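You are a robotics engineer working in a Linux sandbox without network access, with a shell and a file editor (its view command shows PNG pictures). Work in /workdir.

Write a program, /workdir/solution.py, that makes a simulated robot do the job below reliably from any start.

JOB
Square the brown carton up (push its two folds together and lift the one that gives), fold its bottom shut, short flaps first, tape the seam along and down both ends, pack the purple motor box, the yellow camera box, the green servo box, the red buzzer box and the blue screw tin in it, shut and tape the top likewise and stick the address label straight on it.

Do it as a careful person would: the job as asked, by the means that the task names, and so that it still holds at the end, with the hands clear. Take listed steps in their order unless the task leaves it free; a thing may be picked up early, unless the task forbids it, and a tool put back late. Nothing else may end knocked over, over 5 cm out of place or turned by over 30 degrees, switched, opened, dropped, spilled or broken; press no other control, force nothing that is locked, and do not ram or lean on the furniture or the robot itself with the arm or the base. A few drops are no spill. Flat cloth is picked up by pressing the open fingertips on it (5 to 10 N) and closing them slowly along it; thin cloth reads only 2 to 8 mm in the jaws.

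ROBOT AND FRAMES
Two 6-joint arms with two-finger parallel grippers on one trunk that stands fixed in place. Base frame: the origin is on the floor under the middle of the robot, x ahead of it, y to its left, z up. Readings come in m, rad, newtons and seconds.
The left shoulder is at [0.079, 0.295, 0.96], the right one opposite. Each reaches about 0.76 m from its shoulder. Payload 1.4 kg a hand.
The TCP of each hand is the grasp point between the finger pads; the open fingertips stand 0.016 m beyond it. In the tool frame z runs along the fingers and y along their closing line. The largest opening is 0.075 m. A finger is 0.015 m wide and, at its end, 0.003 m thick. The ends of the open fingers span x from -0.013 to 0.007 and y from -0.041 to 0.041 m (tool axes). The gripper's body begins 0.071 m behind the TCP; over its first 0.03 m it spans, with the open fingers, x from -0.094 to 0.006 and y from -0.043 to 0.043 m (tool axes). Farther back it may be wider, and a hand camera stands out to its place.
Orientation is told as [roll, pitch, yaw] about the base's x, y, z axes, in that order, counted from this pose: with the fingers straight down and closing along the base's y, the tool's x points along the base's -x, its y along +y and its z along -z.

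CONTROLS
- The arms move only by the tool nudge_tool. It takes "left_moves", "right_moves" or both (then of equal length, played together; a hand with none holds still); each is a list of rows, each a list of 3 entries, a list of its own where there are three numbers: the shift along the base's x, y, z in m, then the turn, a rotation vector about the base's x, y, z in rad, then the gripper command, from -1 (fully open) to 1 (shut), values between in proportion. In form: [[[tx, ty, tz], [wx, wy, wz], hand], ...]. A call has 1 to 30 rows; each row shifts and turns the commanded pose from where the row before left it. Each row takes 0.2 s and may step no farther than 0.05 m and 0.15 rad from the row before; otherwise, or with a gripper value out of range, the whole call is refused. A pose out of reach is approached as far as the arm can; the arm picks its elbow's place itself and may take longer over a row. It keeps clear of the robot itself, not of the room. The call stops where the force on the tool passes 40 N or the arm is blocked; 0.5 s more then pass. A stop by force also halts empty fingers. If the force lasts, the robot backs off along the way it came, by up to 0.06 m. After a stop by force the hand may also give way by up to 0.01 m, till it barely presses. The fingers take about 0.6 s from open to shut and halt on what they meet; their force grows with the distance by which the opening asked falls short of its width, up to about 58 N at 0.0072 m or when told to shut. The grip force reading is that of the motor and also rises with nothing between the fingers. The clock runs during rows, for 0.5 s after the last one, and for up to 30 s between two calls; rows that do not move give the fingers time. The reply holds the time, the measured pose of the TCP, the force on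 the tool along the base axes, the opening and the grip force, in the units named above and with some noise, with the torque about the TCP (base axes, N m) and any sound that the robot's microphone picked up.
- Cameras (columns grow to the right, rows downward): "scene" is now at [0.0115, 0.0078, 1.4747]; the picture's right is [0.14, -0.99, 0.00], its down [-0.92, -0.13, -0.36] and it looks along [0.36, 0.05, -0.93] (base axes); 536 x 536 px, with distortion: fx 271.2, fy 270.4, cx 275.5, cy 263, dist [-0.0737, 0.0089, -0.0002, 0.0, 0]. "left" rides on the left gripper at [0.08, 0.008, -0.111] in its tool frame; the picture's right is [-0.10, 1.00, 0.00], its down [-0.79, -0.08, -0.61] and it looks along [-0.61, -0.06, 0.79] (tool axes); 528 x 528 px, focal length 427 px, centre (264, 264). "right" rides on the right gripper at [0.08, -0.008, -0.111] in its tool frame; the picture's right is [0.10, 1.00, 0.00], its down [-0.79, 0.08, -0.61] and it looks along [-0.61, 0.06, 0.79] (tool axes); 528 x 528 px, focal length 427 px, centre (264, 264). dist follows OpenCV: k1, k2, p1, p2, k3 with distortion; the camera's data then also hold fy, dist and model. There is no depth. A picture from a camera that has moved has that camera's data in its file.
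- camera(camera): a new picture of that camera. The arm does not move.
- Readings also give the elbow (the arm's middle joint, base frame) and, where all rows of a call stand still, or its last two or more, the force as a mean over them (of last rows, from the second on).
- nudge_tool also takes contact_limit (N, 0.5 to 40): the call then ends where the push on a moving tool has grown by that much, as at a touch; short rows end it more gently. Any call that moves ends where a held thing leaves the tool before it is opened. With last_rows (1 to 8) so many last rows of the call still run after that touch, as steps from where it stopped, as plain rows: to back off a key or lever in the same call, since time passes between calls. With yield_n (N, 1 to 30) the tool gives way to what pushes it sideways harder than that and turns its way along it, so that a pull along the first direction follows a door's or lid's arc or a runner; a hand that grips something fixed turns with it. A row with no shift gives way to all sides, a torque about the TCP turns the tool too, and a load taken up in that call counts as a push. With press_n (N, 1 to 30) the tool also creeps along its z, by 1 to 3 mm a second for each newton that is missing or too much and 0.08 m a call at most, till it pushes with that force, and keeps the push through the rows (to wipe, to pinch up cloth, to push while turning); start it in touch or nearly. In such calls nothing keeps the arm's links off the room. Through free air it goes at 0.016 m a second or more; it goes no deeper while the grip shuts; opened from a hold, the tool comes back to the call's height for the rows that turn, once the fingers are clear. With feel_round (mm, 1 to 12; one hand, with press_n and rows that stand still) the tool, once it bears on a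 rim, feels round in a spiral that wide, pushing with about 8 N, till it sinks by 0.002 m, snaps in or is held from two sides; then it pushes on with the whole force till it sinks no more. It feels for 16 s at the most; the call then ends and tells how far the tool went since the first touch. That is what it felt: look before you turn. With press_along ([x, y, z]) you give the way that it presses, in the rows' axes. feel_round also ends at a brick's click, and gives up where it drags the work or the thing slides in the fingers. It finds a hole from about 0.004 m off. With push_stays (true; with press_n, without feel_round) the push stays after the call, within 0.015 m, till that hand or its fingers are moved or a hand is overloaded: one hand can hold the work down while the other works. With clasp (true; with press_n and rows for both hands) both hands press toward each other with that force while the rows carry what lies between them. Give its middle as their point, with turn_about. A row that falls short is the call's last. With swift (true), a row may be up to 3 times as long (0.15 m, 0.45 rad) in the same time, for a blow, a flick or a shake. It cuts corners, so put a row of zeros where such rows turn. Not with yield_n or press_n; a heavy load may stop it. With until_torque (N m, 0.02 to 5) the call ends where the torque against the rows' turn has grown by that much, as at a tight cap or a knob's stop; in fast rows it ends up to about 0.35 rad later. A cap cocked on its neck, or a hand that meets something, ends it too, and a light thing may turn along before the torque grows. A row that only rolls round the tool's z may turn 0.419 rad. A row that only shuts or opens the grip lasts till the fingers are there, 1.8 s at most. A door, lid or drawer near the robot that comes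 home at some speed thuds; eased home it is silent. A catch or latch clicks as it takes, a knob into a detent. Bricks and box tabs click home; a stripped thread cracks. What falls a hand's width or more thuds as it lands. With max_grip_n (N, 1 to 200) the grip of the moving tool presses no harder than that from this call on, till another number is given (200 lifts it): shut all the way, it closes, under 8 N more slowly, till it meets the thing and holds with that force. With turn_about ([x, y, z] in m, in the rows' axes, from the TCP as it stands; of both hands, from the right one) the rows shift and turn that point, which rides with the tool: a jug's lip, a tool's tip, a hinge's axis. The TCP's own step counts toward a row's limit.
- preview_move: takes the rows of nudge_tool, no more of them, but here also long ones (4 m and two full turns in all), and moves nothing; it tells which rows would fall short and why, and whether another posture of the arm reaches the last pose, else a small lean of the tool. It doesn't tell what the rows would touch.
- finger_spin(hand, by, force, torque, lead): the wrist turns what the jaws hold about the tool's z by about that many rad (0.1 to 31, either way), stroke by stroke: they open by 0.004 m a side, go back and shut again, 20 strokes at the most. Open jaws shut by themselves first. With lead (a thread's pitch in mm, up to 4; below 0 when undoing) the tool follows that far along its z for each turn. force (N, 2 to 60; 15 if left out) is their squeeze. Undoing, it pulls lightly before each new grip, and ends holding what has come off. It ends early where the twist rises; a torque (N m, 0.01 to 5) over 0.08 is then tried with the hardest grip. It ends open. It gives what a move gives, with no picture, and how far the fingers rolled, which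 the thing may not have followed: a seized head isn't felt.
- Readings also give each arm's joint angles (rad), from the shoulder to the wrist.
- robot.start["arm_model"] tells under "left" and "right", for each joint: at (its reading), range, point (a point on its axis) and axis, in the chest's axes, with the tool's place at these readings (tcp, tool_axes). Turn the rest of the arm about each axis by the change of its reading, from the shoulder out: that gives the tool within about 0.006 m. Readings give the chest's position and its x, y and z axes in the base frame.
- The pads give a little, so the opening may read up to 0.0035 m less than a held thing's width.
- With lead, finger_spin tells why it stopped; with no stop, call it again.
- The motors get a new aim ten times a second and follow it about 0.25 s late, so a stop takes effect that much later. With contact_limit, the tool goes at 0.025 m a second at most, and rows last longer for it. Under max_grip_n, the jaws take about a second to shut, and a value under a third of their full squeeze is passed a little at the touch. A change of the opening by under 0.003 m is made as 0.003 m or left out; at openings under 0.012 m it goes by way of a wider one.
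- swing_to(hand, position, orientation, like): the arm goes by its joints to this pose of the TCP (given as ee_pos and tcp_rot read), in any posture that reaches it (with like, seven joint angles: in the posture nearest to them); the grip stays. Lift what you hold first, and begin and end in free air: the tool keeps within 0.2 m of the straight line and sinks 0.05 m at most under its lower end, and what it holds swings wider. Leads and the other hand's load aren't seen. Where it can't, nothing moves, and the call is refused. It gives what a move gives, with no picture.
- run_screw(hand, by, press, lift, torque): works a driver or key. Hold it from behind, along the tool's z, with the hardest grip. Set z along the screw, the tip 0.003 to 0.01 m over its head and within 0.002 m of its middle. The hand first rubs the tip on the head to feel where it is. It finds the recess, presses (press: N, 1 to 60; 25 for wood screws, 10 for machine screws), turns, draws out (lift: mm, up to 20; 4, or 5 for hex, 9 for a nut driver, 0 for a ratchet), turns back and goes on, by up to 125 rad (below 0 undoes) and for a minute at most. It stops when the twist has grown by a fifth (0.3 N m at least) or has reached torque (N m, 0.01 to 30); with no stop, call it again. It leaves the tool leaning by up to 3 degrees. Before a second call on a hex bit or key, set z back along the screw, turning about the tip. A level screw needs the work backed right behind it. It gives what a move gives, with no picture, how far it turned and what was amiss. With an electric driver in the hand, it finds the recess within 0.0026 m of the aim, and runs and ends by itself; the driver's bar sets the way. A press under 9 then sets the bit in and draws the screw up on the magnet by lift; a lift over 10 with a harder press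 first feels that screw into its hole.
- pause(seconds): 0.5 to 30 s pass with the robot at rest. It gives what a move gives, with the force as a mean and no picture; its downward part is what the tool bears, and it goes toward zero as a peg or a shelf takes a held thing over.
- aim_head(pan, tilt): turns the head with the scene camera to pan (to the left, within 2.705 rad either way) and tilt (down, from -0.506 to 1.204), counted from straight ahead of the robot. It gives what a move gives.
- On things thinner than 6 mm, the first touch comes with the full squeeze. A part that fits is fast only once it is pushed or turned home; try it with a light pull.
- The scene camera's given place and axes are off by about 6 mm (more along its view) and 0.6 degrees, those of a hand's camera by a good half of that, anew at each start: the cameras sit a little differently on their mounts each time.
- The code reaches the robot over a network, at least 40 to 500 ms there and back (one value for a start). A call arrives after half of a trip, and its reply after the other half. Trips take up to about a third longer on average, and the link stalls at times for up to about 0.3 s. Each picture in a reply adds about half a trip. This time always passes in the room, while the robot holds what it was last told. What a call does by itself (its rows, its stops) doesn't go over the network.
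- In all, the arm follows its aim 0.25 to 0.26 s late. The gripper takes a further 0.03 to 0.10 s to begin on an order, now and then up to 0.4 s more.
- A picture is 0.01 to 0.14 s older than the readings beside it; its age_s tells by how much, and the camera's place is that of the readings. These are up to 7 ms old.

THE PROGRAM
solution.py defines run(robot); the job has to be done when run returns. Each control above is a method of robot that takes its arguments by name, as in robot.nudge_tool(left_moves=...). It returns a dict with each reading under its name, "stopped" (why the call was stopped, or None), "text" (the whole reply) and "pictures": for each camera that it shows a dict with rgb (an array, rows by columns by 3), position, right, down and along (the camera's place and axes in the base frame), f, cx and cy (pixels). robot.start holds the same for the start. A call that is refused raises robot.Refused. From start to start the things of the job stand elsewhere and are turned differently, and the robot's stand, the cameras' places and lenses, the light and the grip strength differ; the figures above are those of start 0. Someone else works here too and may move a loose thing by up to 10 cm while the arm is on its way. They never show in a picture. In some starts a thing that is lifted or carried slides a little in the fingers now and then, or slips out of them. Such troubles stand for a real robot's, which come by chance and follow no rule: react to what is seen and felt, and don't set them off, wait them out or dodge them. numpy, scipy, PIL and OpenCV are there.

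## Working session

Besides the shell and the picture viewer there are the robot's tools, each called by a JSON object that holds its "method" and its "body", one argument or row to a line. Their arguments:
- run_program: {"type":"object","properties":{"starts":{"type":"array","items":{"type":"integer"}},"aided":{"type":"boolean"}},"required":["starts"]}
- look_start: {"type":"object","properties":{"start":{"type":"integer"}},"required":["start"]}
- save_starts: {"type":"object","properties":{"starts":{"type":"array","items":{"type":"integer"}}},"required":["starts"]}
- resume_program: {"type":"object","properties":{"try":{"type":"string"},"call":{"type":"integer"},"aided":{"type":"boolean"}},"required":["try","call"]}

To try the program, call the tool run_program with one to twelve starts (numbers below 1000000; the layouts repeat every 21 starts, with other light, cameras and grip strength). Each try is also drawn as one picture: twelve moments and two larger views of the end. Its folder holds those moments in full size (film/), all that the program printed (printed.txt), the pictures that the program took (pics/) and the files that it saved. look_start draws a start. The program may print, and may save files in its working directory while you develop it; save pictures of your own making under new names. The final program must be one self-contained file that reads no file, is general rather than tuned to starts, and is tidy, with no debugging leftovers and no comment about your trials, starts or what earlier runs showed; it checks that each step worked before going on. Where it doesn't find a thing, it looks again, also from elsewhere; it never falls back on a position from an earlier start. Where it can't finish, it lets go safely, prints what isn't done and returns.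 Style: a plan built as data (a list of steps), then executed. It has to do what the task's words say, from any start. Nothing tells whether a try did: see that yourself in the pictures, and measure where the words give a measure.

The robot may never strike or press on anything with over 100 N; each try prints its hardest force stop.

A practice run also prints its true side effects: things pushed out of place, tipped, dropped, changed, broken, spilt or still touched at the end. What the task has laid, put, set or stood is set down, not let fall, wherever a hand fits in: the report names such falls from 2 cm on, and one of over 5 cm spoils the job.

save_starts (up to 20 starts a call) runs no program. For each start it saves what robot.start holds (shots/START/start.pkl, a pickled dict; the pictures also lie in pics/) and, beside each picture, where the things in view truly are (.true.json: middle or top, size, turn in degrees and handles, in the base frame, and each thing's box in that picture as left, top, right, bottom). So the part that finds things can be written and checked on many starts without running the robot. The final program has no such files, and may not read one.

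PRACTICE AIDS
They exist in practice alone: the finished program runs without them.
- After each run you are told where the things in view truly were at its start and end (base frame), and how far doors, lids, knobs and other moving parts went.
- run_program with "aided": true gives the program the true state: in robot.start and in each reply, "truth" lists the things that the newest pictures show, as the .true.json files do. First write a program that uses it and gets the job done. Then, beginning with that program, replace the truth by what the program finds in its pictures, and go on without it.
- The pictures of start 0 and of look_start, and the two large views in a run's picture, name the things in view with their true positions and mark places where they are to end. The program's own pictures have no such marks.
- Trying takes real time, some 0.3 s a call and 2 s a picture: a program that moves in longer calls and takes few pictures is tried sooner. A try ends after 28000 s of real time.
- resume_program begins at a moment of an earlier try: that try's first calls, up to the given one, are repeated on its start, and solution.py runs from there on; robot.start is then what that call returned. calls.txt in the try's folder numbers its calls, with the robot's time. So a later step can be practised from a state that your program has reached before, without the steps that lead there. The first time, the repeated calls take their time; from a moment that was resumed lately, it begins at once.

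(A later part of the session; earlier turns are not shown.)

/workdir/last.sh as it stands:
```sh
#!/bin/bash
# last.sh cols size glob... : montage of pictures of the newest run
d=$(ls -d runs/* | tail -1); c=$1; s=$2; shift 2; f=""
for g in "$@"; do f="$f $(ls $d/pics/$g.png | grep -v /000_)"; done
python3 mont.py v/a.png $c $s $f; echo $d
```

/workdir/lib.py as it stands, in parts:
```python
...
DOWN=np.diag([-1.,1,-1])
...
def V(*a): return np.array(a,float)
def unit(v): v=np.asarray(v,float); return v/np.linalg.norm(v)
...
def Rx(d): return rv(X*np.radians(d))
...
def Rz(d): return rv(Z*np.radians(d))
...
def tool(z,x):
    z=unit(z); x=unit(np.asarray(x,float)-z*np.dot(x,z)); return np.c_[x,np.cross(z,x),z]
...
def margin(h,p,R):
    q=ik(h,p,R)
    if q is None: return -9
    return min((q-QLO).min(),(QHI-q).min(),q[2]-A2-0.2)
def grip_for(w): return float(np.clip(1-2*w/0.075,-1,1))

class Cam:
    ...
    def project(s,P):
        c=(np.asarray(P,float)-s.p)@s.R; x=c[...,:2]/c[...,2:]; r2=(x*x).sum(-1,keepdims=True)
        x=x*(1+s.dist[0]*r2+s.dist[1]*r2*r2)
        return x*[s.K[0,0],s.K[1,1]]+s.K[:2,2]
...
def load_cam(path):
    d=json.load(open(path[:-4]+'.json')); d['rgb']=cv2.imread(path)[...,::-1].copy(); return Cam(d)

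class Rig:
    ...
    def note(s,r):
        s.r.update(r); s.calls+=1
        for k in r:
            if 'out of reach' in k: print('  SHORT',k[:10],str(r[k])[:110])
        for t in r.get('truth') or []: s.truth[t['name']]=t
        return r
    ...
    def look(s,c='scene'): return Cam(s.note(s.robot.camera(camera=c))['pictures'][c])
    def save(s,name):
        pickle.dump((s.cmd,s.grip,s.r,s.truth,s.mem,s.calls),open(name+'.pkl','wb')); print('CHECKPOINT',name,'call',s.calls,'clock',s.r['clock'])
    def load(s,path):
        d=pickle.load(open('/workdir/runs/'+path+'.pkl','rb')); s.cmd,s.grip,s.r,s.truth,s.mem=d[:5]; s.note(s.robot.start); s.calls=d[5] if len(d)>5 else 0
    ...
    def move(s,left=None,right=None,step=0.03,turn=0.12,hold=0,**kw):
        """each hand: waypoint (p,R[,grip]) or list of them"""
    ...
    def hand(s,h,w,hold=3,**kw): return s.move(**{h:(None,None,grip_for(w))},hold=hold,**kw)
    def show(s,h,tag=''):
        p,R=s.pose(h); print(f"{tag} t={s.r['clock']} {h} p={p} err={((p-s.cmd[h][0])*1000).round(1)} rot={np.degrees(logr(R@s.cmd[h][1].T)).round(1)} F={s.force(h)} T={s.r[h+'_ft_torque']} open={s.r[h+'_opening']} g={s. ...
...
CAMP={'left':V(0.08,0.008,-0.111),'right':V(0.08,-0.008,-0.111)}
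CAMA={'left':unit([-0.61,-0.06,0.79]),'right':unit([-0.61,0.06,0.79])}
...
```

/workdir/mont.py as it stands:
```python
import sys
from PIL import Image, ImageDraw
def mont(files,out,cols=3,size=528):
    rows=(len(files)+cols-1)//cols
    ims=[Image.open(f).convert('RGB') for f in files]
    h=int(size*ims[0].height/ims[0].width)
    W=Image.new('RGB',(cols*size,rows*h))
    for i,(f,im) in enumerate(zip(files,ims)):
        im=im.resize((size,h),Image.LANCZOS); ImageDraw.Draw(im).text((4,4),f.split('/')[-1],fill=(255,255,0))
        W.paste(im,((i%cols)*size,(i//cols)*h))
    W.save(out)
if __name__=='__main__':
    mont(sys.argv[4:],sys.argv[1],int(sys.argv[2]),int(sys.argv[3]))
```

View /workdir/v/a.png

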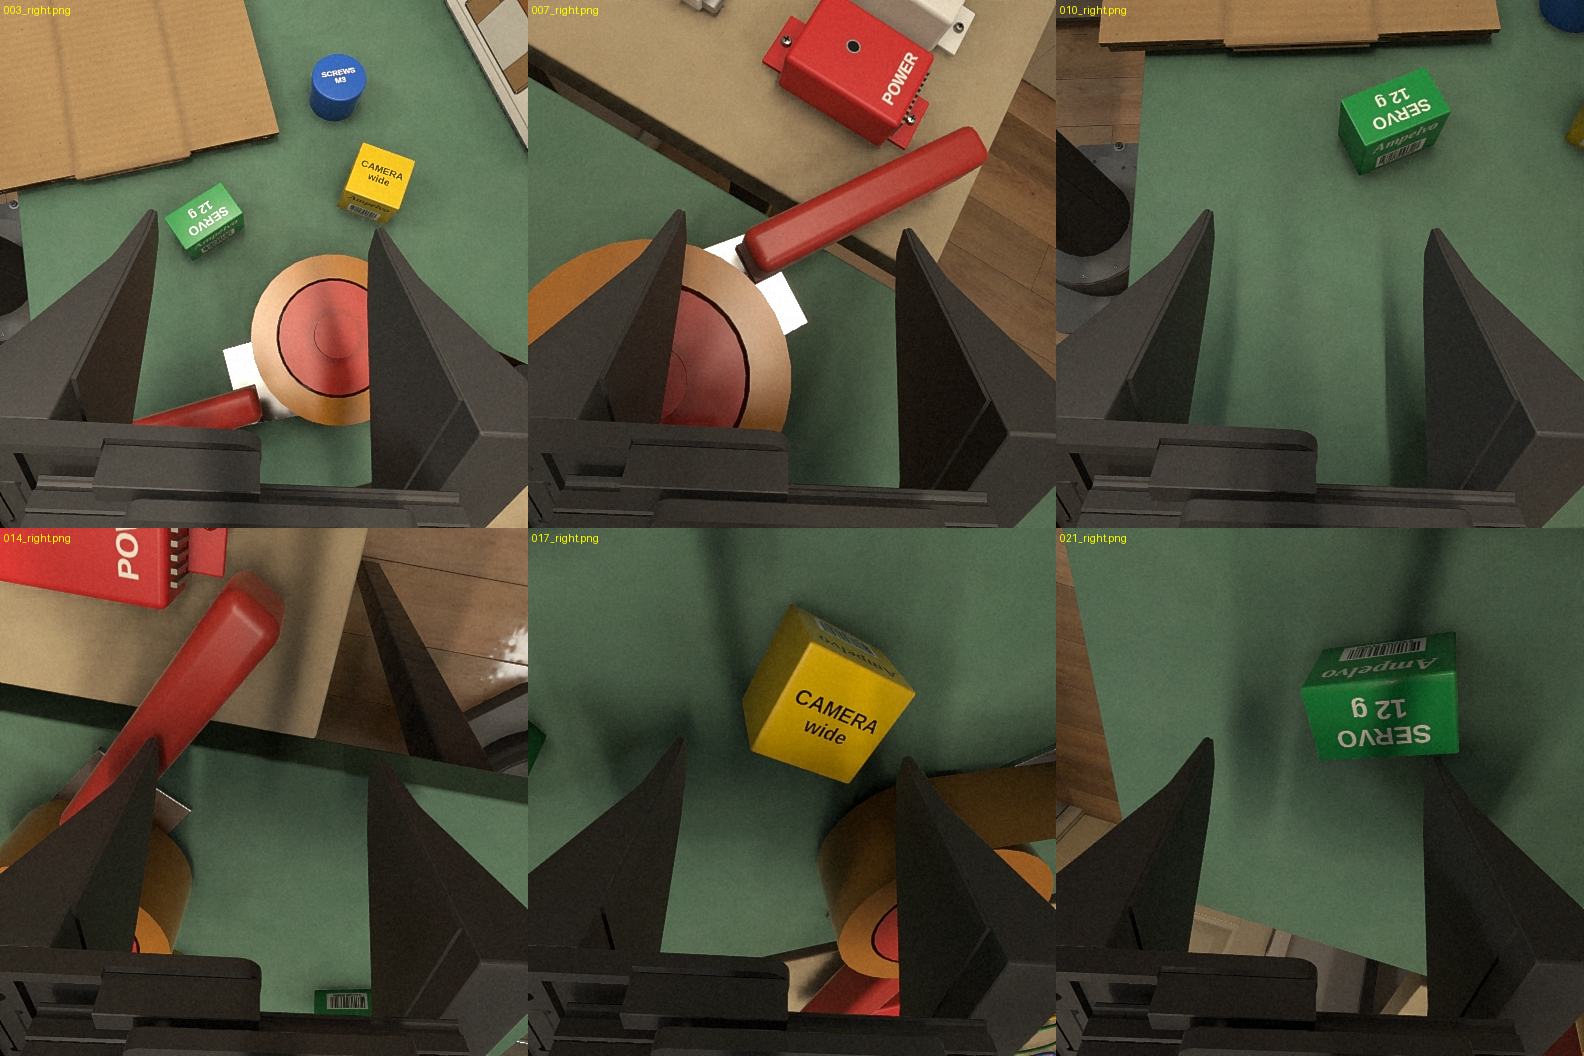

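```bash
cd /workdir && cat > t3.py <<'EOF'
from lib import *
import itertools
def gunR(t,e):
    e=np.radians(e); u=-np.cos(e)*t-np.sin(e)*Z; v=-np.sin(e)*t+np.cos(e)*Z; return np.c_[u,v,np.cross(u,v)]
def graspR(al,flip):
    a=np.radians(al); z=V(np.sin(a),0,-np.cos(a)); y=Y*flip; return np.c_[np.cross(y,z),y,z]
ROL=V(0.204,-0.037,0)
def score(h,G,t,c,top,path):
    m=9
    for s,dz,e in path:
        Rg=gunR(t,e); P=V(c[0],c[1],top+dz)+t*s; p=P-Rg@ROL; R=Rg@G
        m=min(m,margin(h,p,R))
        w=p-0.1663*R[:,2]-0.044*R[:,0]
        if w[2]<0.80 or (w[0]<0.22 and w[2]<0.96): m=min(m,-0.5)
        if m<0: break
    return m
path=[(-.122,-.045,88),(.122,-.045,15),(.122,-.045,55),(-.122,0,80),(-.11,.009,45),(.11,.009,25)]
for h in ['right','left']:
 for flip in (1,-1):
  for al in (0,15,30,45,60):
    G=graspR(al,flip); res=[]
    for psi in range(0,360,15):
        t=Rz(psi)@X
        for c in itertools.product((0.40,0.45,0.5),(-0.15,-0.05,0.05,0.15)):
            m=score(h,G,t,c,0.837,path)
            if m>0: res.append((round(m,2),round(score(h,G,t,c,0.912,path),2),psi,c))
    res.sort(reverse=True); print(h,flip,al,len(res),[(float(a),float(b),c,d) for a,b,c,d in res[:4]])
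EOF
python3 t3.py
```

```text
right 1 0 0 []
right 1 15 0 []
right 1 30 0 []
right 1 45 0 []
right 1 60 0 []
right -1 0 6 [(0.45, 0.51, 105, (0.5, -0.05)), (0.45, 0.46, 90, (0.5, -0.15)), (0.41, 0.58, 105, (0.5, -0.15)), (0.27, 0.38, 90, (0.45, -0.15))]
right -1 15 3 [(0.36, 0.36, 105, (0.5, -0.15)), (0.14, 0.14, 90, (0.45, -0.15)), (0.07, 0.07, 90, (0.4, -0.15))]
right -1 30 2 [(0.15, 0.15, 105, (0.5, -0.15)), (0.1, -9.0, 105, (0.45, -0.15))]
right -1 45 0 []
right -1 60 0 []
left 1 0 0 []
left 1 15 0 []
left 1 30 0 []
left 1 45 0 []
left 1 60 0 []
left -1 0 31 [(0.57, 0.72, 45, (0.45, -0.15)), (0.55, 0.7, 45, (0.45, -0.05)), (0.53, 0.58, 45, (0.5, -0.05)), (0.5, 0.54, 30, (0.4, -0.05))]
left -1 15 31 [(0.64, 0.64, 60, (0.5, -0.05)), (0.63, 0.63, 45, (0.4, -0.15)), (0.61, 0.62, 45, (0.45, -0.15)), (0.48, 0.62, 60, (0.45, -0.05))]
left -1 30 26 [(0.46, -9.0, 75, (0.45, -0.05)), (0.38, 0.29, 60, (0.5, -0.05)), (0.38, -9.0, 90, (0.5, 0.05)), (0.37, 0.29, 45, (0.4, -0.15))]
left -1 45 12 [(0.22, -9.0, 90, (0.45, 0.05)), (0.19, -9.0, 90, (0.4, 0.05)), (0.19, -9.0, 75, (0.5, 0.05)), (0.19, -9.0, 60, (0.45, -0.05))]
left -1 60 1 [(0.16, -9.0, 105, (0.4, 0.15))]
```

```bash
cd /workdir
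cat > solution.py <<'EOF'
import sys; sys.path.insert(0,'/workdir')
from lib import *
def run(robot):
    g=Rig(robot)
    g.note(robot.aim_head(pan=0,tilt=1.0))
    c=V(0.534,-0.318,0.769); Rg=Rz(3)
    a=np.radians(20); G=tool(V(np.sin(a),0,-np.cos(a)),-X); gp=V(-0.062,-0.016,-0.002)
    P=c+Rg@gp; R=Rg@G
    g.move(right=(P+Z*0.10,R,grip_for(0.06)),left=(V(0.36,0.25,0.98),DOWN),hold=1); g.look('right')
    g.move(right=(P,R),hold=2,step=0.02); g.show('right')
    g.hand('right',0); g.show('right'); g.look('right')
    g.move(right=(P+Z*0.15,R),hold=3,step=0.02); g.show('right'); g.look('right'); g.look(); print(g.truth['red tape gun'])
    g.save('a')
    # show the nose to the left camera
    N=V(0.50,0.0,0.88)
    for yaw,roll in ((70,0),(70,35),(70,-35),(100,0),(40,0)):
        Rg=Rz(yaw)@Rx(roll); p=N-Rg@(V(0.144,-0.04,0)-gp)
        print(margin('right',p,Rg@G))
        RL=tool(V(0.55,-0.55,-0.45),-Z); d=unit(CAMA['left']+V(0.79,0,0.61)*0.2)
        g.move(right=(p,Rg@G),left=(N-RL@(CAMP['left']+d*0.21),RL,-1),hold=2); g.look('left')
    g.look(); print(g.truth['red tape gun'])
EOF
```

```text
(no output)
```

{"method": "run_program", "body": {
  "starts": [4],
  "aided": true
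}}

```text
start 4: the program ran to its end; ended at 25 s after 20 calls; force stops 0; side effects: pc gun is still touched; picture: runs/027_start4/film.png
truly, at the start (base frame, m): brown carton middle [0.453, 0.122, 0.742], turned -90.0 degrees; purple motor box middle [0.457, 0.342, 0.764], turned 11.0 degrees; brown carton inside top [0.414, 0.122, 0.818], turned -90.0 degrees; yellow camera box middle [0.638, -0.199, 0.758], turned -35.0 degrees; green servo box middle [0.503, -0.2, 0.757], turned -158.0 degrees; red buzzer box middle [0.374, 0.324, 0.753], turned 97.0 degrees; blue screw tin middle [0.631, -0.108, 0.756], turned -2.0 degrees; address label middle [0.608, 0.371, 0.815], turned -114.0 degrees; brown carton left bottom flap middle [0.373, 0.157, 0.748], turned to 0.0 degrees (shut 90.0, open 0.0); brown carton front bottom flap middle [0.37, 0.122, 0.742], turned to 0.0 degrees (shut 90.0, open 0.0); brown carton left wall middle [0.453, 0.157, 0.748], turned to 2.0 degrees (shut 90.0, open 0.0); brown carton left top flap middle [0.533, 0.158, 0.748], turned to 0.0 degrees (shut 90.0, open 0.0); red tape gun middle [0.534, -0.318, 0.769], turned 3.0 degrees; brown carton front top flap middle [0.537, 0.122, 0.742], turned to 0.0 degrees (shut 90.0, open 0.0); brown carton back bottom flap middle [0.37, -0.028, 0.751], turned to 0.0 degrees (shut 90.0, open 0.0); brown carton back wall middle [0.454, -0.028, 0.751], turned to 178.0 degrees (shut 90.0, open 0.0)
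truly, at the end (base frame, m): purple motor box middle [0.457, 0.342, 0.764], turned 11.0 degrees; brown carton inside top [0.414, 0.122, 0.818], turned -90.0 degrees; yellow camera box middle [0.638, -0.199, 0.758], turned -35.0 degrees; green servo box middle [0.503, -0.2, 0.757], turned -158.0 degrees; red buzzer box middle [0.374, 0.324, 0.753], turned 97.0 degrees; blue screw tin middle [0.631, -0.108, 0.756], turned -2.0 degrees; address label middle [0.608, 0.371, 0.815], turned -114.0 degrees; red tape gun middle [0.355, -0.074, 0.86], turned 42.0 degrees; brown carton right bottom flap middle [0.374, -0.063, 0.744], turned to -0.0 degrees (shut 90.0, open 0.0); brown carton back bottom flap middle [0.37, -0.028, 0.751], turned to 0.0 degrees (shut 90.0, open 0.0); brown carton back wall middle [0.454, -0.028, 0.751], turned to 178.0 degrees (shut 90.0, open 0.0); brown carton left wall middle [0.453, 0.157, 0.748], turned to 2.0 degrees (shut 90.0, open 0.0); brown carton front bottom flap middle [0.37, 0.122, 0.742], turned to 0.0 degrees (shut 90.0, open 0.0); brown carton back top flap middle [0.538, -0.027, 0.751], turned to 0.0 degrees (shut 90.0, open 0.0); brown carton right wall middle [0.454, -0.063, 0.744], turned to 2.0 degrees (shut 90.0, open 0.0); brown carton left bottom flap middle [0.373, 0.157, 0.748], turned to 0.0 degrees (shut 90.0, open 0.0)
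truly, parts that move: brown carton left bottom flap turns from 90 (shut) to 0 (open) degrees: 0 at the start, 0 to 0 on the way, 0 at the end; brown carton front bottom flap turns from 90 (shut) to 0 (open) degrees: 0 at the start, 0 to 0 on the way, 0 at the end; brown carton left wall turns from 90 (shut) to 0 (open) degrees: 2 at the start, 2 to 2 on the way, 2 at the end; brown carton left top flap turns from 90 (shut) to 0 (open) degrees: 0 at the start, 0 to 0 on the way, 0 at the end; brown carton front top flap turns from 90 (shut) to 0 (open) degrees: 0 at the start, 0 to 0 on the way, 0 at the end; brown carton back bottom flap turns from 90 (shut) to 0 (open) degrees: 0 at the start, 0 to 0 on the way, 0 at the end; brown carton back wall turns from 90 (shut) to 0 (open) degrees: 178 at the start, 178 to 178 on the way, 178 at the end; brown carton right wall turns from 90 (shut) to 0 (open) degrees: 2 at the start, 2 to 2 on the way, 2 at the end
 t=5.7 right p=[ 0.4718 -0.3382  0.7686] err=[-1.1 -1.   1.6] rot=[-0.3  0.1  0.2] F=[0.1 0.5 2.4] T=[-0.02, 0.02, -0.02] open=0.06 g=0.0
 t=7.5 right p=[ 0.472  -0.3382  0.7679] err=[-0.9 -1.   0.9] rot=[-0.2  0.1  0.1] F=[-5.  -0.5  1.3] T=[0.04, -0.12, -0.06] open=0.0217 g=53.6
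 t=10.4 right p=[ 0.464  -0.3379  0.9108] err=[-8.9 -0.7 -6.2] rot=[-0.2  2.2  0.1] F=[-1.5 -0.2 -6.4] T=[-0.04, 0.28, 0.01] open=0.0217 g=53.9
{'name': 'red tape gun', 'centre': [0.526, -0.316, 0.902], 'size': [0.307, 0.125, 0.058], 'yaw': 4.0, 'tilt': 7, 'foot_top_z': [0.854, 0.95], 'handles': [[0.434, -0.34, 0.914]]}
CHECKPOINT a call 9 clock 10.4
0.7763589364937449
-0.05083482998982758
0.6517814320071289
0.28223531151250847
0.9528605143603319
{'name': 'red tape gun', 'centre': [0.355, -0.074, 0.86], 'size': [0.307, 0.125, 0.058], 'yaw': 42.0, 'tilt': 9, 'foot_top_z': [0.806, 0.915], 'handles': [[0.298, -0.148, 0.875]]}
```

```bash
cd /workdir && ./last.sh 3 528 '*right' '*left' '0[2-9]*scene'
```

```text
runs/027_start4
```

View /workdir/v/a.png

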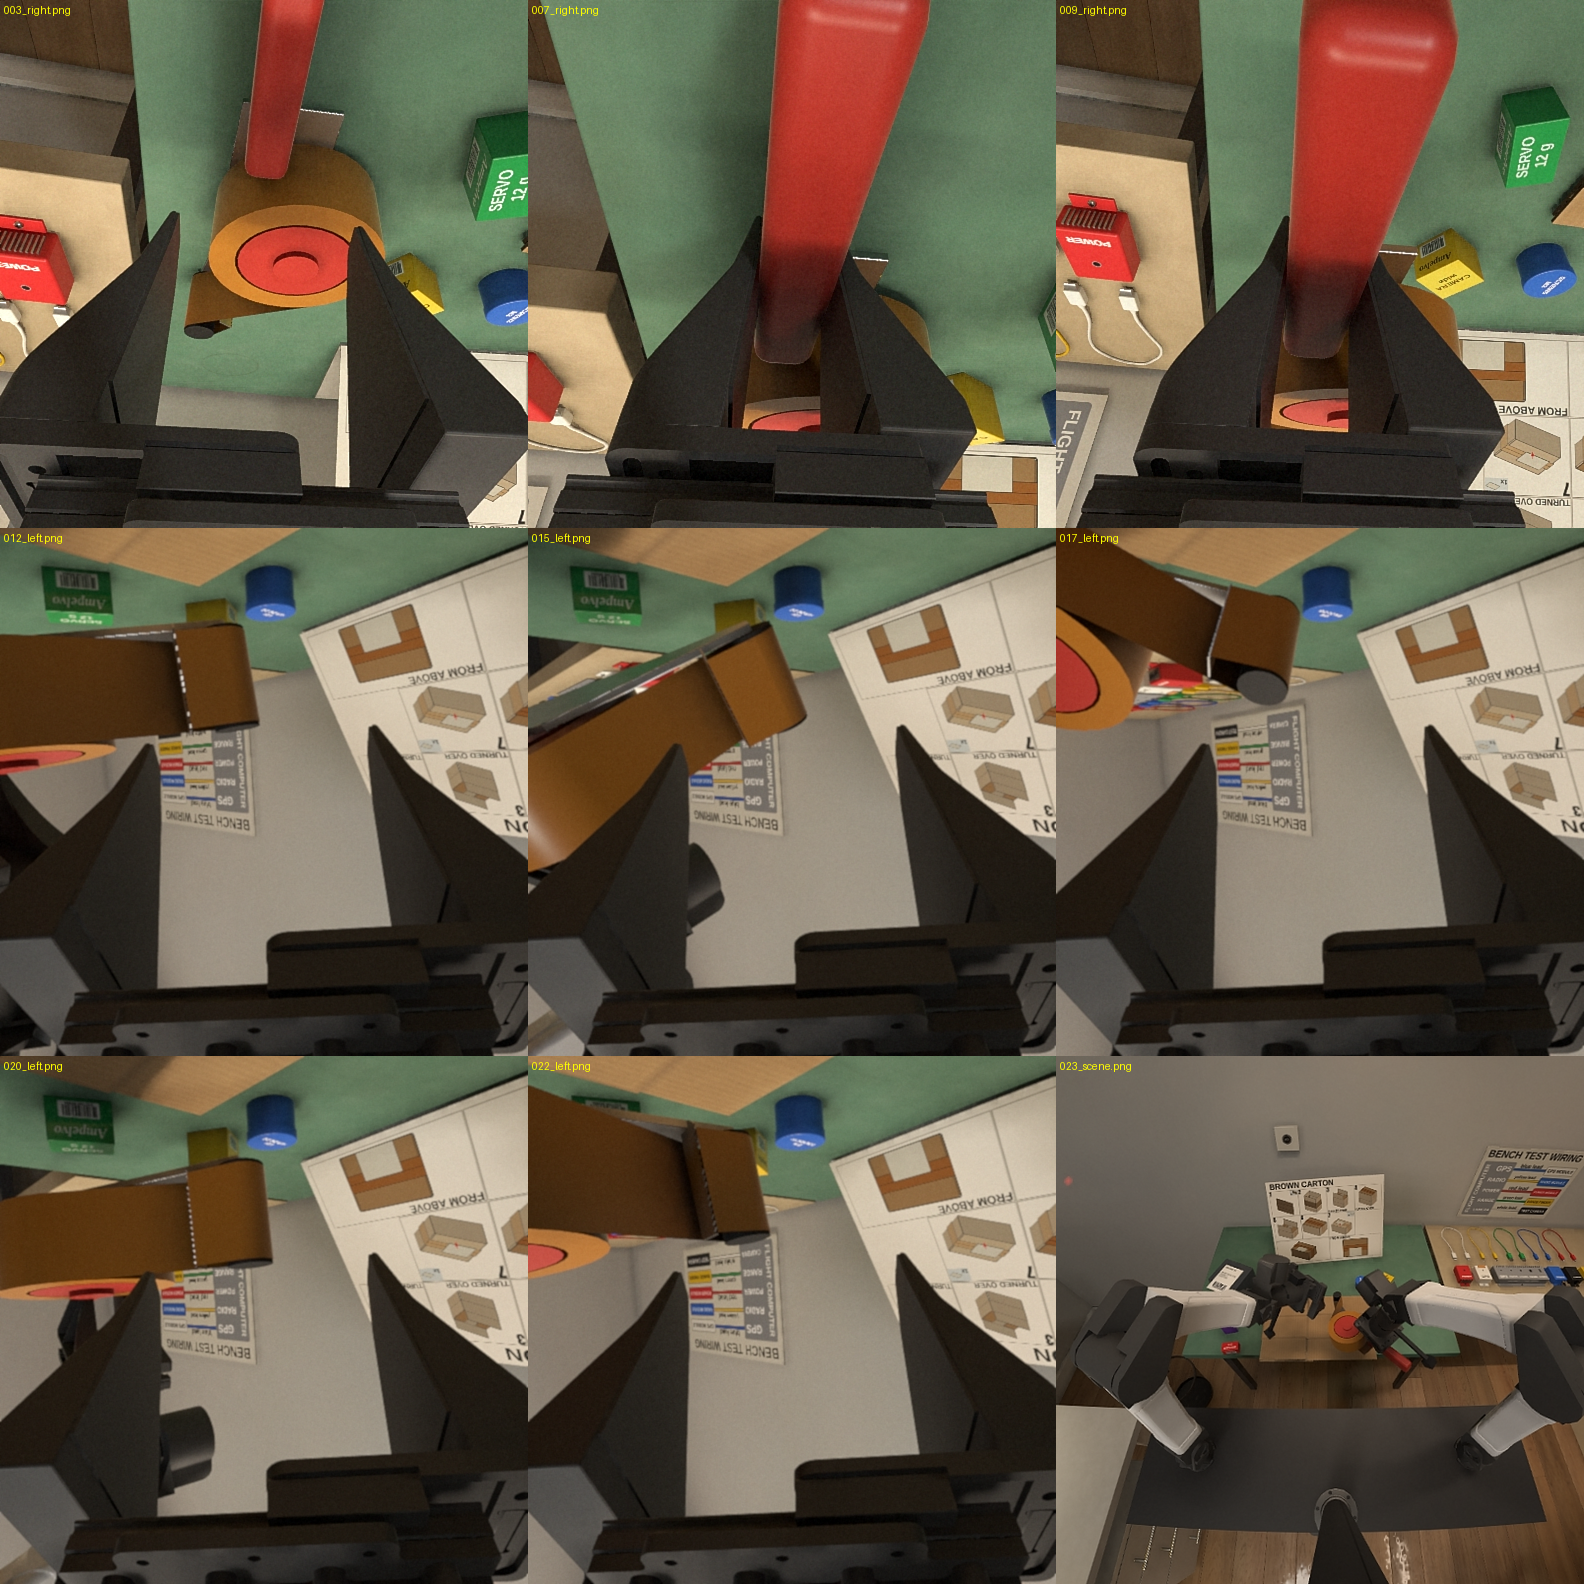

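```bash
cd /workdir && cat > t4.py <<'EOF'
from lib import *
def ortho(path,c,yaw,z,u0,u1,v0,v1,res=0.0004):
    cam=load_cam(path); u=np.arange(u0,u1,res); v=np.arange(v1,v0,-res); U,W=np.meshgrid(u,v)
    P=np.stack([U,W,0*U],-1)@Rz(yaw).T+V(c[0],c[1],z); uv=cam.project(P).astype(np.float32)
    im=cv2.remap(cam.rgb,uv[...,0],uv[...,1],cv2.INTER_CUBIC); im=(255*(im/255.)**0.6).astype(np.uint8)
    for k in np.arange(np.ceil(u0*50),u1*50): 
        x=int((k/50-u0)/res); cv2.line(im,(x,0),(x,8),(255,255,0)); cv2.putText(im,'%d'%(k*20),(x,20),0,0.35,(255,255,0))
    for k in np.arange(np.ceil(v0*50),v1*50): 
        y=int((v1-k/50)/res); cv2.line(im,(0,y),(8,y),(255,255,0)); cv2.putText(im,'%d'%(k*20),(10,y),0,0.35,(255,255,0))
    return im
A=[ortho('runs/004_start0/pics/006_right.png',(0.499,-0.316),0,z,0.0,0.2,-0.1,0.08) for z in (0.796,0.743)]
A.append(ortho('runs/004_start0/pics/008_right.png',(0.499,-0.316),0,0.796,0.0,0.2,-0.1,0.08))
B=[ortho('runs/027_start4/pics/003_right.png',(0.534,-0.318),3,0.796,0.0,0.2,-0.1,0.08)]
for f in ('017','022'):
    im=cv2.imread(f'runs/027_start4/pics/{f}_left.png')[30:210,70:270,::-1]; B.append((255*(cv2.resize(im,(500,450),interpolation=cv2.INTER_CUBIC)/255.)**0.6).astype(np.uint8))
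cv2.imwrite('v/a.png',np.vstack([np.hstack(A),np.hstack(B)])[...,::-1])
print([t for t in json.load(open('shots/0/pics/000_scene.true.json'))['things'] if 'gun' in t['name']])
EOF
python3 t4.py
```

```text
[{'name': 'red tape gun', 'centre': [0.499, -0.316, 0.769], 'size': [0.307, 0.125, 0.058], 'yaw': -1.0, 'tilt': 0, 'foot_top_z': [0.74, 0.798], 'handles': [[0.405, -0.331, 0.769]], 'box': [373, 169, 419, 261]}]
```

View /workdir/v/a.png

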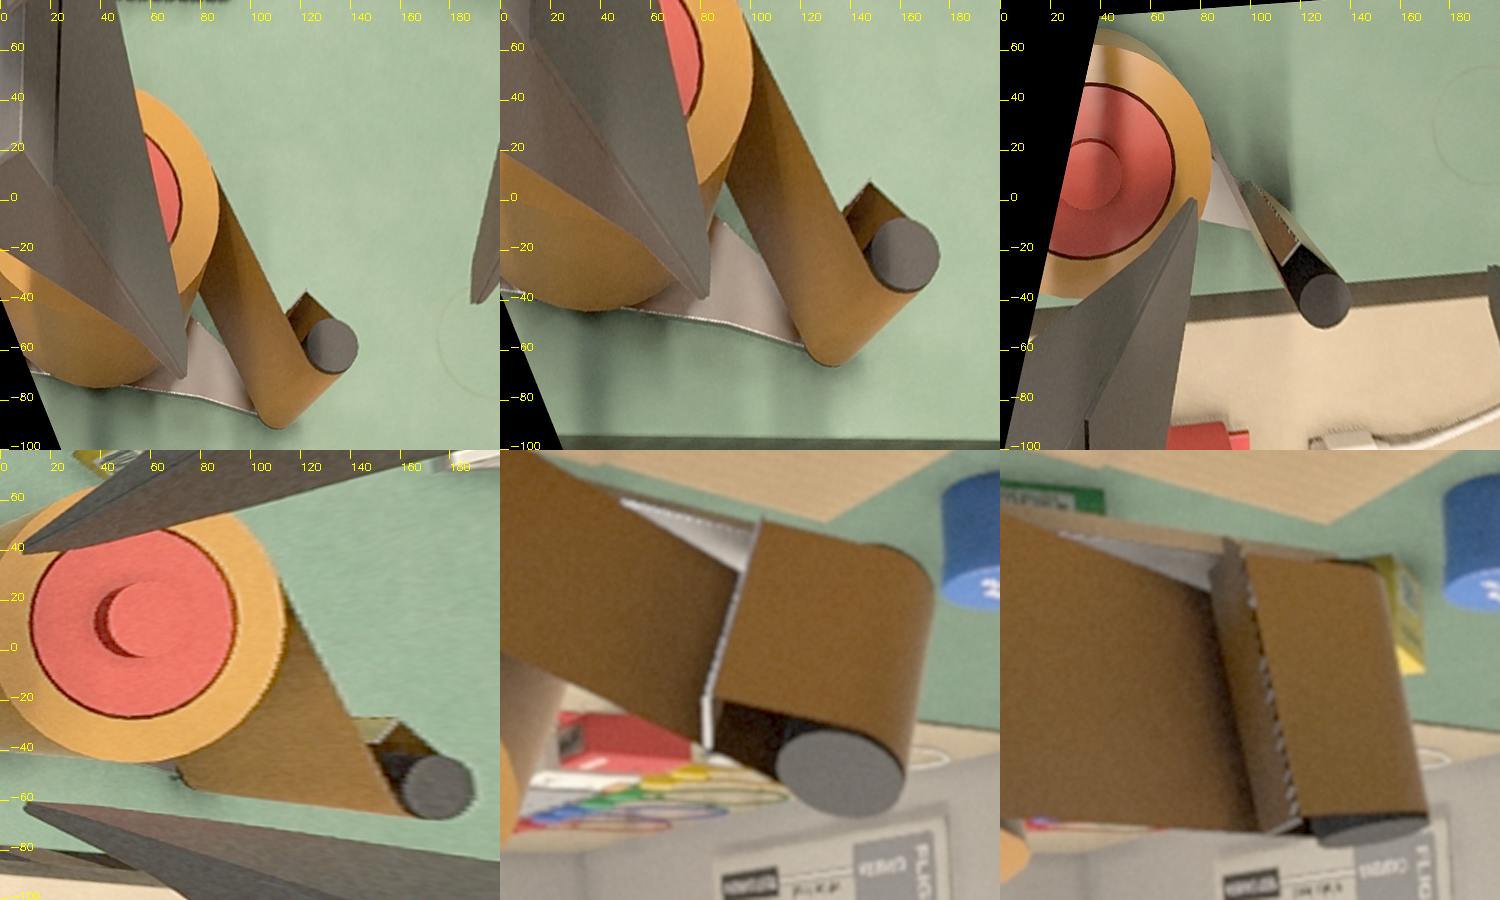

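```bash
cd /workdir
cat > t3.py <<'EOF'
from lib import *
import itertools
def gunR(t,e):
    e=np.radians(e); u=-np.cos(e)*t-np.sin(e)*Z; v=-np.sin(e)*t+np.cos(e)*Z; return np.c_[u,v,np.cross(u,v)]
def graspR(al,flip):
    a=np.radians(al); z=V(np.sin(a),0,-np.cos(a)); y=Y*flip; return np.c_[np.cross(y,z),y,z]
ROL=V(0.204,-0.037,0)
def score(h,G,t,c,top,path):
    m=9
    for s,dz,e in path:
        Rg=gunR(t,e); P=V(c[0],c[1],top+dz)+t*s; p=P-Rg@ROL; R=Rg@G
        m=min(m,margin(h,p,R))
        w=p-0.1663*R[:,2]-0.044*R[:,0]
        if w[2]<0.80 or (w[0]<0.22 and w[2]<0.96): m=min(m,-0.5)
        if m<0: break
    return m
path=[(-.122,0,76),(.122,-.045,42),(.122,-.045,75),(-.122,-.045,78),(-.11,.009,65),(.11,.009,45)]
if __name__=='__main__':
 for h in ['right']:
  for flip in (1,-1):
   for al in (-20,0,15,30,45,60):
    G=graspR(al,flip); res=[]
    for psi in range(0,360,15):
        t=Rz(psi)@X
        for c in itertools.product((0.36,0.40,0.45,0.5),(-0.15,-0.05,0.05,0.15,0.22)):
            m=score(h,G,t,c,0.837,path)
            if m>0: res.append((round(m,2),round(score(h,G,t,c,0.912,path),2),psi,c))
    res.sort(reverse=True); print(h,flip,al,len(res),[(float(a),float(b),c,d) for a,b,c,d in res[:4]])
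EOF
python3 t3.py
```

```text
right 1 -20 0 []
right 1 0 0 []
right 1 15 0 []
right 1 30 4 [(0.05, 0.12, 180, (0.4, -0.15)), (0.05, -9.0, 180, (0.45, -0.15)), (0.04, -9.0, 195, (0.4, -0.05)), (0.0, -9.0, 195, (0.4, 0.05))]
right 1 45 2 [(0.07, -9.0, 180, (0.45, -0.15)), (0.06, -9.0, 195, (0.4, -0.05))]
right 1 60 3 [(0.08, -9.0, 180, (0.45, -0.15)), (0.06, -9.0, 195, (0.4, -0.05)), (0.03, -9.0, 195, (0.4, -0.15))]
right -1 -20 1 [(0.1, 0.2, 120, (0.5, 0.15))]
right -1 0 101 [(0.77, 0.66, 135, (0.5, 0.15)), (0.74, 0.72, 150, (0.45, 0.22)), (0.73, 0.88, 150, (0.4, 0.22)), (0.71, 0.88, 150, (0.36, 0.22))]
right -1 15 85 [(0.92, 0.67, 150, (0.45, 0.15)), (0.86, 0.54, 165, (0.36, 0.22)), (0.82, 0.82, 150, (0.4, 0.15)), (0.81, 0.81, 135, (0.5, 0.05))]
right -1 30 65 [(0.79, 0.38, 165, (0.36, 0.15)), (0.76, 0.54, 150, (0.45, 0.05)), (0.75, 0.75, 165, (0.36, 0.05)), (0.74, 0.76, 135, (0.5, -0.15))]
right -1 45 39 [(0.66, 0.15, 150, (0.45, -0.05)), (0.65, 0.17, 135, (0.5, -0.15)), (0.64, 0.28, 165, (0.4, -0.05)), (0.64, 0.24, 165, (0.36, 0.05))]
right -1 60 23 [(0.5, 0.09, 150, (0.4, -0.15)), (0.48, -0.08, 165, (0.36, -0.05)), (0.47, -9.0, 150, (0.4, -0.05)), (0.47, -9.0, 135, (0.45, -0.15))]
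```

```bash
cd /workdir && cat > solution.py <<'EOF'
import sys; sys.path.insert(0,'/workdir')
from lib import *
from t3 import gunR,graspR
def run(robot):
    g=Rig(robot); g.load('027_start4/a')
    gp=V(-0.062,-0.016,-0.002); G=graspR(20,1)
    Rg=Rz(73); c=V(0.48,-0.325,0.769)-Rg@V(0.036,0.008,0); P=c+Rg@gp
    g.move(right=[(P+Z*0.08,Rg@G)],hold=1)
    g.move(right=[(P+Z*0.004,Rg@G)],hold=2,step=0.015); g.show('right')
    g.hand('right',0.06); g.move(right=(P+Z*0.12,None)); g.look(); t=g.truth['red tape gun']; print(t)
    c=np.array(t['centre']); Rg=Rz(t['yaw']); G=graspR(20,-1); gp=V(-0.058,-0.016,-0.004); P=c+Rg@gp
    print(margin('right',P,Rg@G))
    g.move(right=[(P+Z*0.12,DOWN),(P+Z*0.12,Rg@G)],hold=1); g.look('right')
    g.move(right=(P,None),hold=2,step=0.02); g.show('right')
    g.hand('right',0); g.look('right')
    g.move(right=(P+Z*0.15,None),hold=3,step=0.02); g.show('right'); g.look('right'); g.look(); print(g.truth['red tape gun'])
    ROL=V(0.144,-0.053,0)-gp; g.mem.update(G=G,ROL=ROL)
    t=Rz(135)@X; Rg=gunR(t,60); p=V(0.50,0.0,0.82)-Rg@ROL
    g.move(right=(p,Rg@G),hold=3); g.show('right'); g.look('right'); g.look(); print(g.truth['red tape gun'],p-Rg@gp)
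    g.save('a')
EOF
```

```text
(no output)
```

{"method": "resume_program", "body": {
  "try": "027_start4",
  "call": 9,
  "aided": true
}}

```text
start 4: the program ran to its end; ended at 35 s after 16 calls; force stops 0; side effects: pc gun is still touched; picture: runs/028_start4/film.png
truly, at the start (base frame, m): brown carton middle [0.453, 0.122, 0.742], turned -90.0 degrees; purple motor box middle [0.457, 0.342, 0.764], turned 11.0 degrees; brown carton inside top [0.414, 0.122, 0.818], turned -90.0 degrees; yellow camera box middle [0.638, -0.199, 0.758], turned -35.0 degrees; green servo box middle [0.503, -0.2, 0.757], turned -158.0 degrees; red buzzer box middle [0.374, 0.324, 0.753], turned 97.0 degrees; blue screw tin middle [0.631, -0.108, 0.756], turned -2.0 degrees; address label middle [0.608, 0.371, 0.815], turned -114.0 degrees; brown carton left bottom flap middle [0.373, 0.157, 0.748], turned to 0.0 degrees (shut 90.0, open 0.0); brown carton front bottom flap middle [0.37, 0.122, 0.742], turned to 0.0 degrees (shut 90.0, open 0.0); brown carton left wall middle [0.453, 0.157, 0.748], turned to 2.0 degrees (shut 90.0, open 0.0); brown carton left top flap middle [0.533, 0.158, 0.748], turned to 0.0 degrees (shut 90.0, open 0.0); red tape gun middle [0.534, -0.318, 0.769], turned 3.0 degrees; brown carton front top flap middle [0.537, 0.122, 0.742], turned to 0.0 degrees (shut 90.0, open 0.0); brown carton back bottom flap middle [0.37, -0.028, 0.751], turned to 0.0 degrees (shut 90.0, open 0.0); brown carton back wall middle [0.454, -0.028, 0.751], turned to 178.0 degrees (shut 90.0, open 0.0)
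truly, at the end (base frame, m): brown carton middle [0.453, 0.122, 0.742], turned -90.0 degrees; purple motor box middle [0.457, 0.342, 0.764], turned 11.0 degrees; brown carton inside top [0.414, 0.122, 0.818], turned -90.0 degrees; yellow camera box middle [0.638, -0.199, 0.758], turned -35.0 degrees; green servo box middle [0.503, -0.2, 0.757], turned -158.0 degrees; red buzzer box middle [0.374, 0.324, 0.753], turned 97.0 degrees; blue screw tin middle [0.631, -0.108, 0.756], turned -2.0 degrees; address label middle [0.608, 0.371, 0.815], turned -114.0 degrees; red tape gun middle [0.497, -0.264, 0.936], turned 44.0 degrees; brown carton left bottom flap middle [0.373, 0.157, 0.748], turned to 0.0 degrees (shut 90.0, open 0.0); brown carton left wall middle [0.453, 0.157, 0.748], turned to 2.0 degrees (shut 90.0, open 0.0); brown carton front bottom flap middle [0.37, 0.122, 0.742], turned to 0.0 degrees (shut 90.0, open 0.0); brown carton left top flap middle [0.533, 0.158, 0.748], turned to 0.0 degrees (shut 90.0, open 0.0); brown carton front top flap middle [0.537, 0.122, 0.742], turned to 0.0 degrees (shut 90.0, open 0.0); brown carton back wall middle [0.454, -0.028, 0.751], turned to 178.0 degrees (shut 90.0, open 0.0); brown carton back top flap middle [0.538, -0.027, 0.751], turned to 0.0 degrees (shut 90.0, open 0.0)
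truly, parts that move: brown carton left bottom flap turns from 90 (shut) to 0 (open) degrees: 0 at the start, 0 to 0 on the way, 0 at the end; brown carton front bottom flap turns from 90 (shut) to 0 (open) degrees: 0 at the start, 0 to 0 on the way, 0 at the end; brown carton left wall turns from 90 (shut) to 0 (open) degrees: 2 at the start, 2 to 2 on the way, 2 at the end; brown carton left top flap turns from 90 (shut) to 0 (open) degrees: 0 at the start, 0 to 0 on the way, 0 at the end; brown carton front top flap turns from 90 (shut) to 0 (open) degrees: 0 at the start, 0 to 0 on the way, 0 at the end; brown carton back bottom flap turns from 90 (shut) to 0 (open) degrees: 0 at the start, 0 to 0 on the way, 0 at the end; brown carton back wall turns from 90 (shut) to 0 (open) degrees: 178 at the start, 178 to 178 on the way, 178 at the end; brown carton right wall turns from 90 (shut) to 0 (open) degrees: 2 at the start, 2 to 2 on the way, 2 at the end
 t=15.8 right p=[ 0.4757 -0.4247  0.7728] err=[1.4 1.  1.8] rot=[ 0.2 -0.4  0.1] F=[-0.6 -0.3  1.5] T=[0.24, -0.22, -0.01] open=0.0217 g=53.9
{'name': 'red tape gun', 'centre': [0.479, -0.355, 0.769], 'size': [0.307, 0.125, 0.058], 'yaw': 74.0, 'tilt': 0, 'foot_top_z': [0.74, 0.798], 'handles': [[0.47, -0.449, 0.769]]}
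0.6838041818510069
 t=27.3 right p=[ 0.4771 -0.4154  0.7653] err=[-1.3 -0.2  0.3] rot=[-0.7  0.2  0.6] F=[-0.4  0.2  2.1] T=[-0.07, 0.03, 0.03] open=0.0598 g=0.0
 t=32.0 right p=[ 0.4796 -0.421   0.9058] err=[ 1.2 -5.8 -9.2] rot=[-2.6  0.5  0.4] F=[ 0.7  0.3 -6.3] T=[-0.28, -0.07, 0.0] open=0.0217 g=54.0
{'name': 'red tape gun', 'centre': [0.477, -0.36, 0.905], 'size': [0.307, 0.125, 0.058], 'yaw': 76.0, 'tilt': 3, 'foot_top_z': [0.869, 0.941], 'handles': [[0.471, -0.455, 0.909]]}
  SHORT right hand row 7 (row 7: joint 6 at its end (1 is at the shoulder); short by 0.011 m and 0.07 rad)
 t=34.2 right p=[ 0.4664 -0.3127  0.9241] err=[  12.3 -364.3  -89.3] rot=[-68.2 -64.8 101.6] F=[ 5.5 -2.3 -4.5] T=[-0.37, 0.16, 0.06] open=0.0217 g=54.4
{'name': 'red tape gun', 'centre': [0.497, -0.264, 0.936], 'size': [0.307, 0.125, 0.058], 'yaw': 44.0, 'tilt': 29, 'foot_top_z': [0.876, 0.996], 'handles': [[0.44, -0.339, 0.925]]} [0.4815 0.0185 0.9712]
CHECKPOINT a call 25 clock 34.2
```

```bash
cd /workdir && ./last.sh 4 400 '0[2-9]*right' '0[1-9]*scene'
```

```text
runs/028_start4
```

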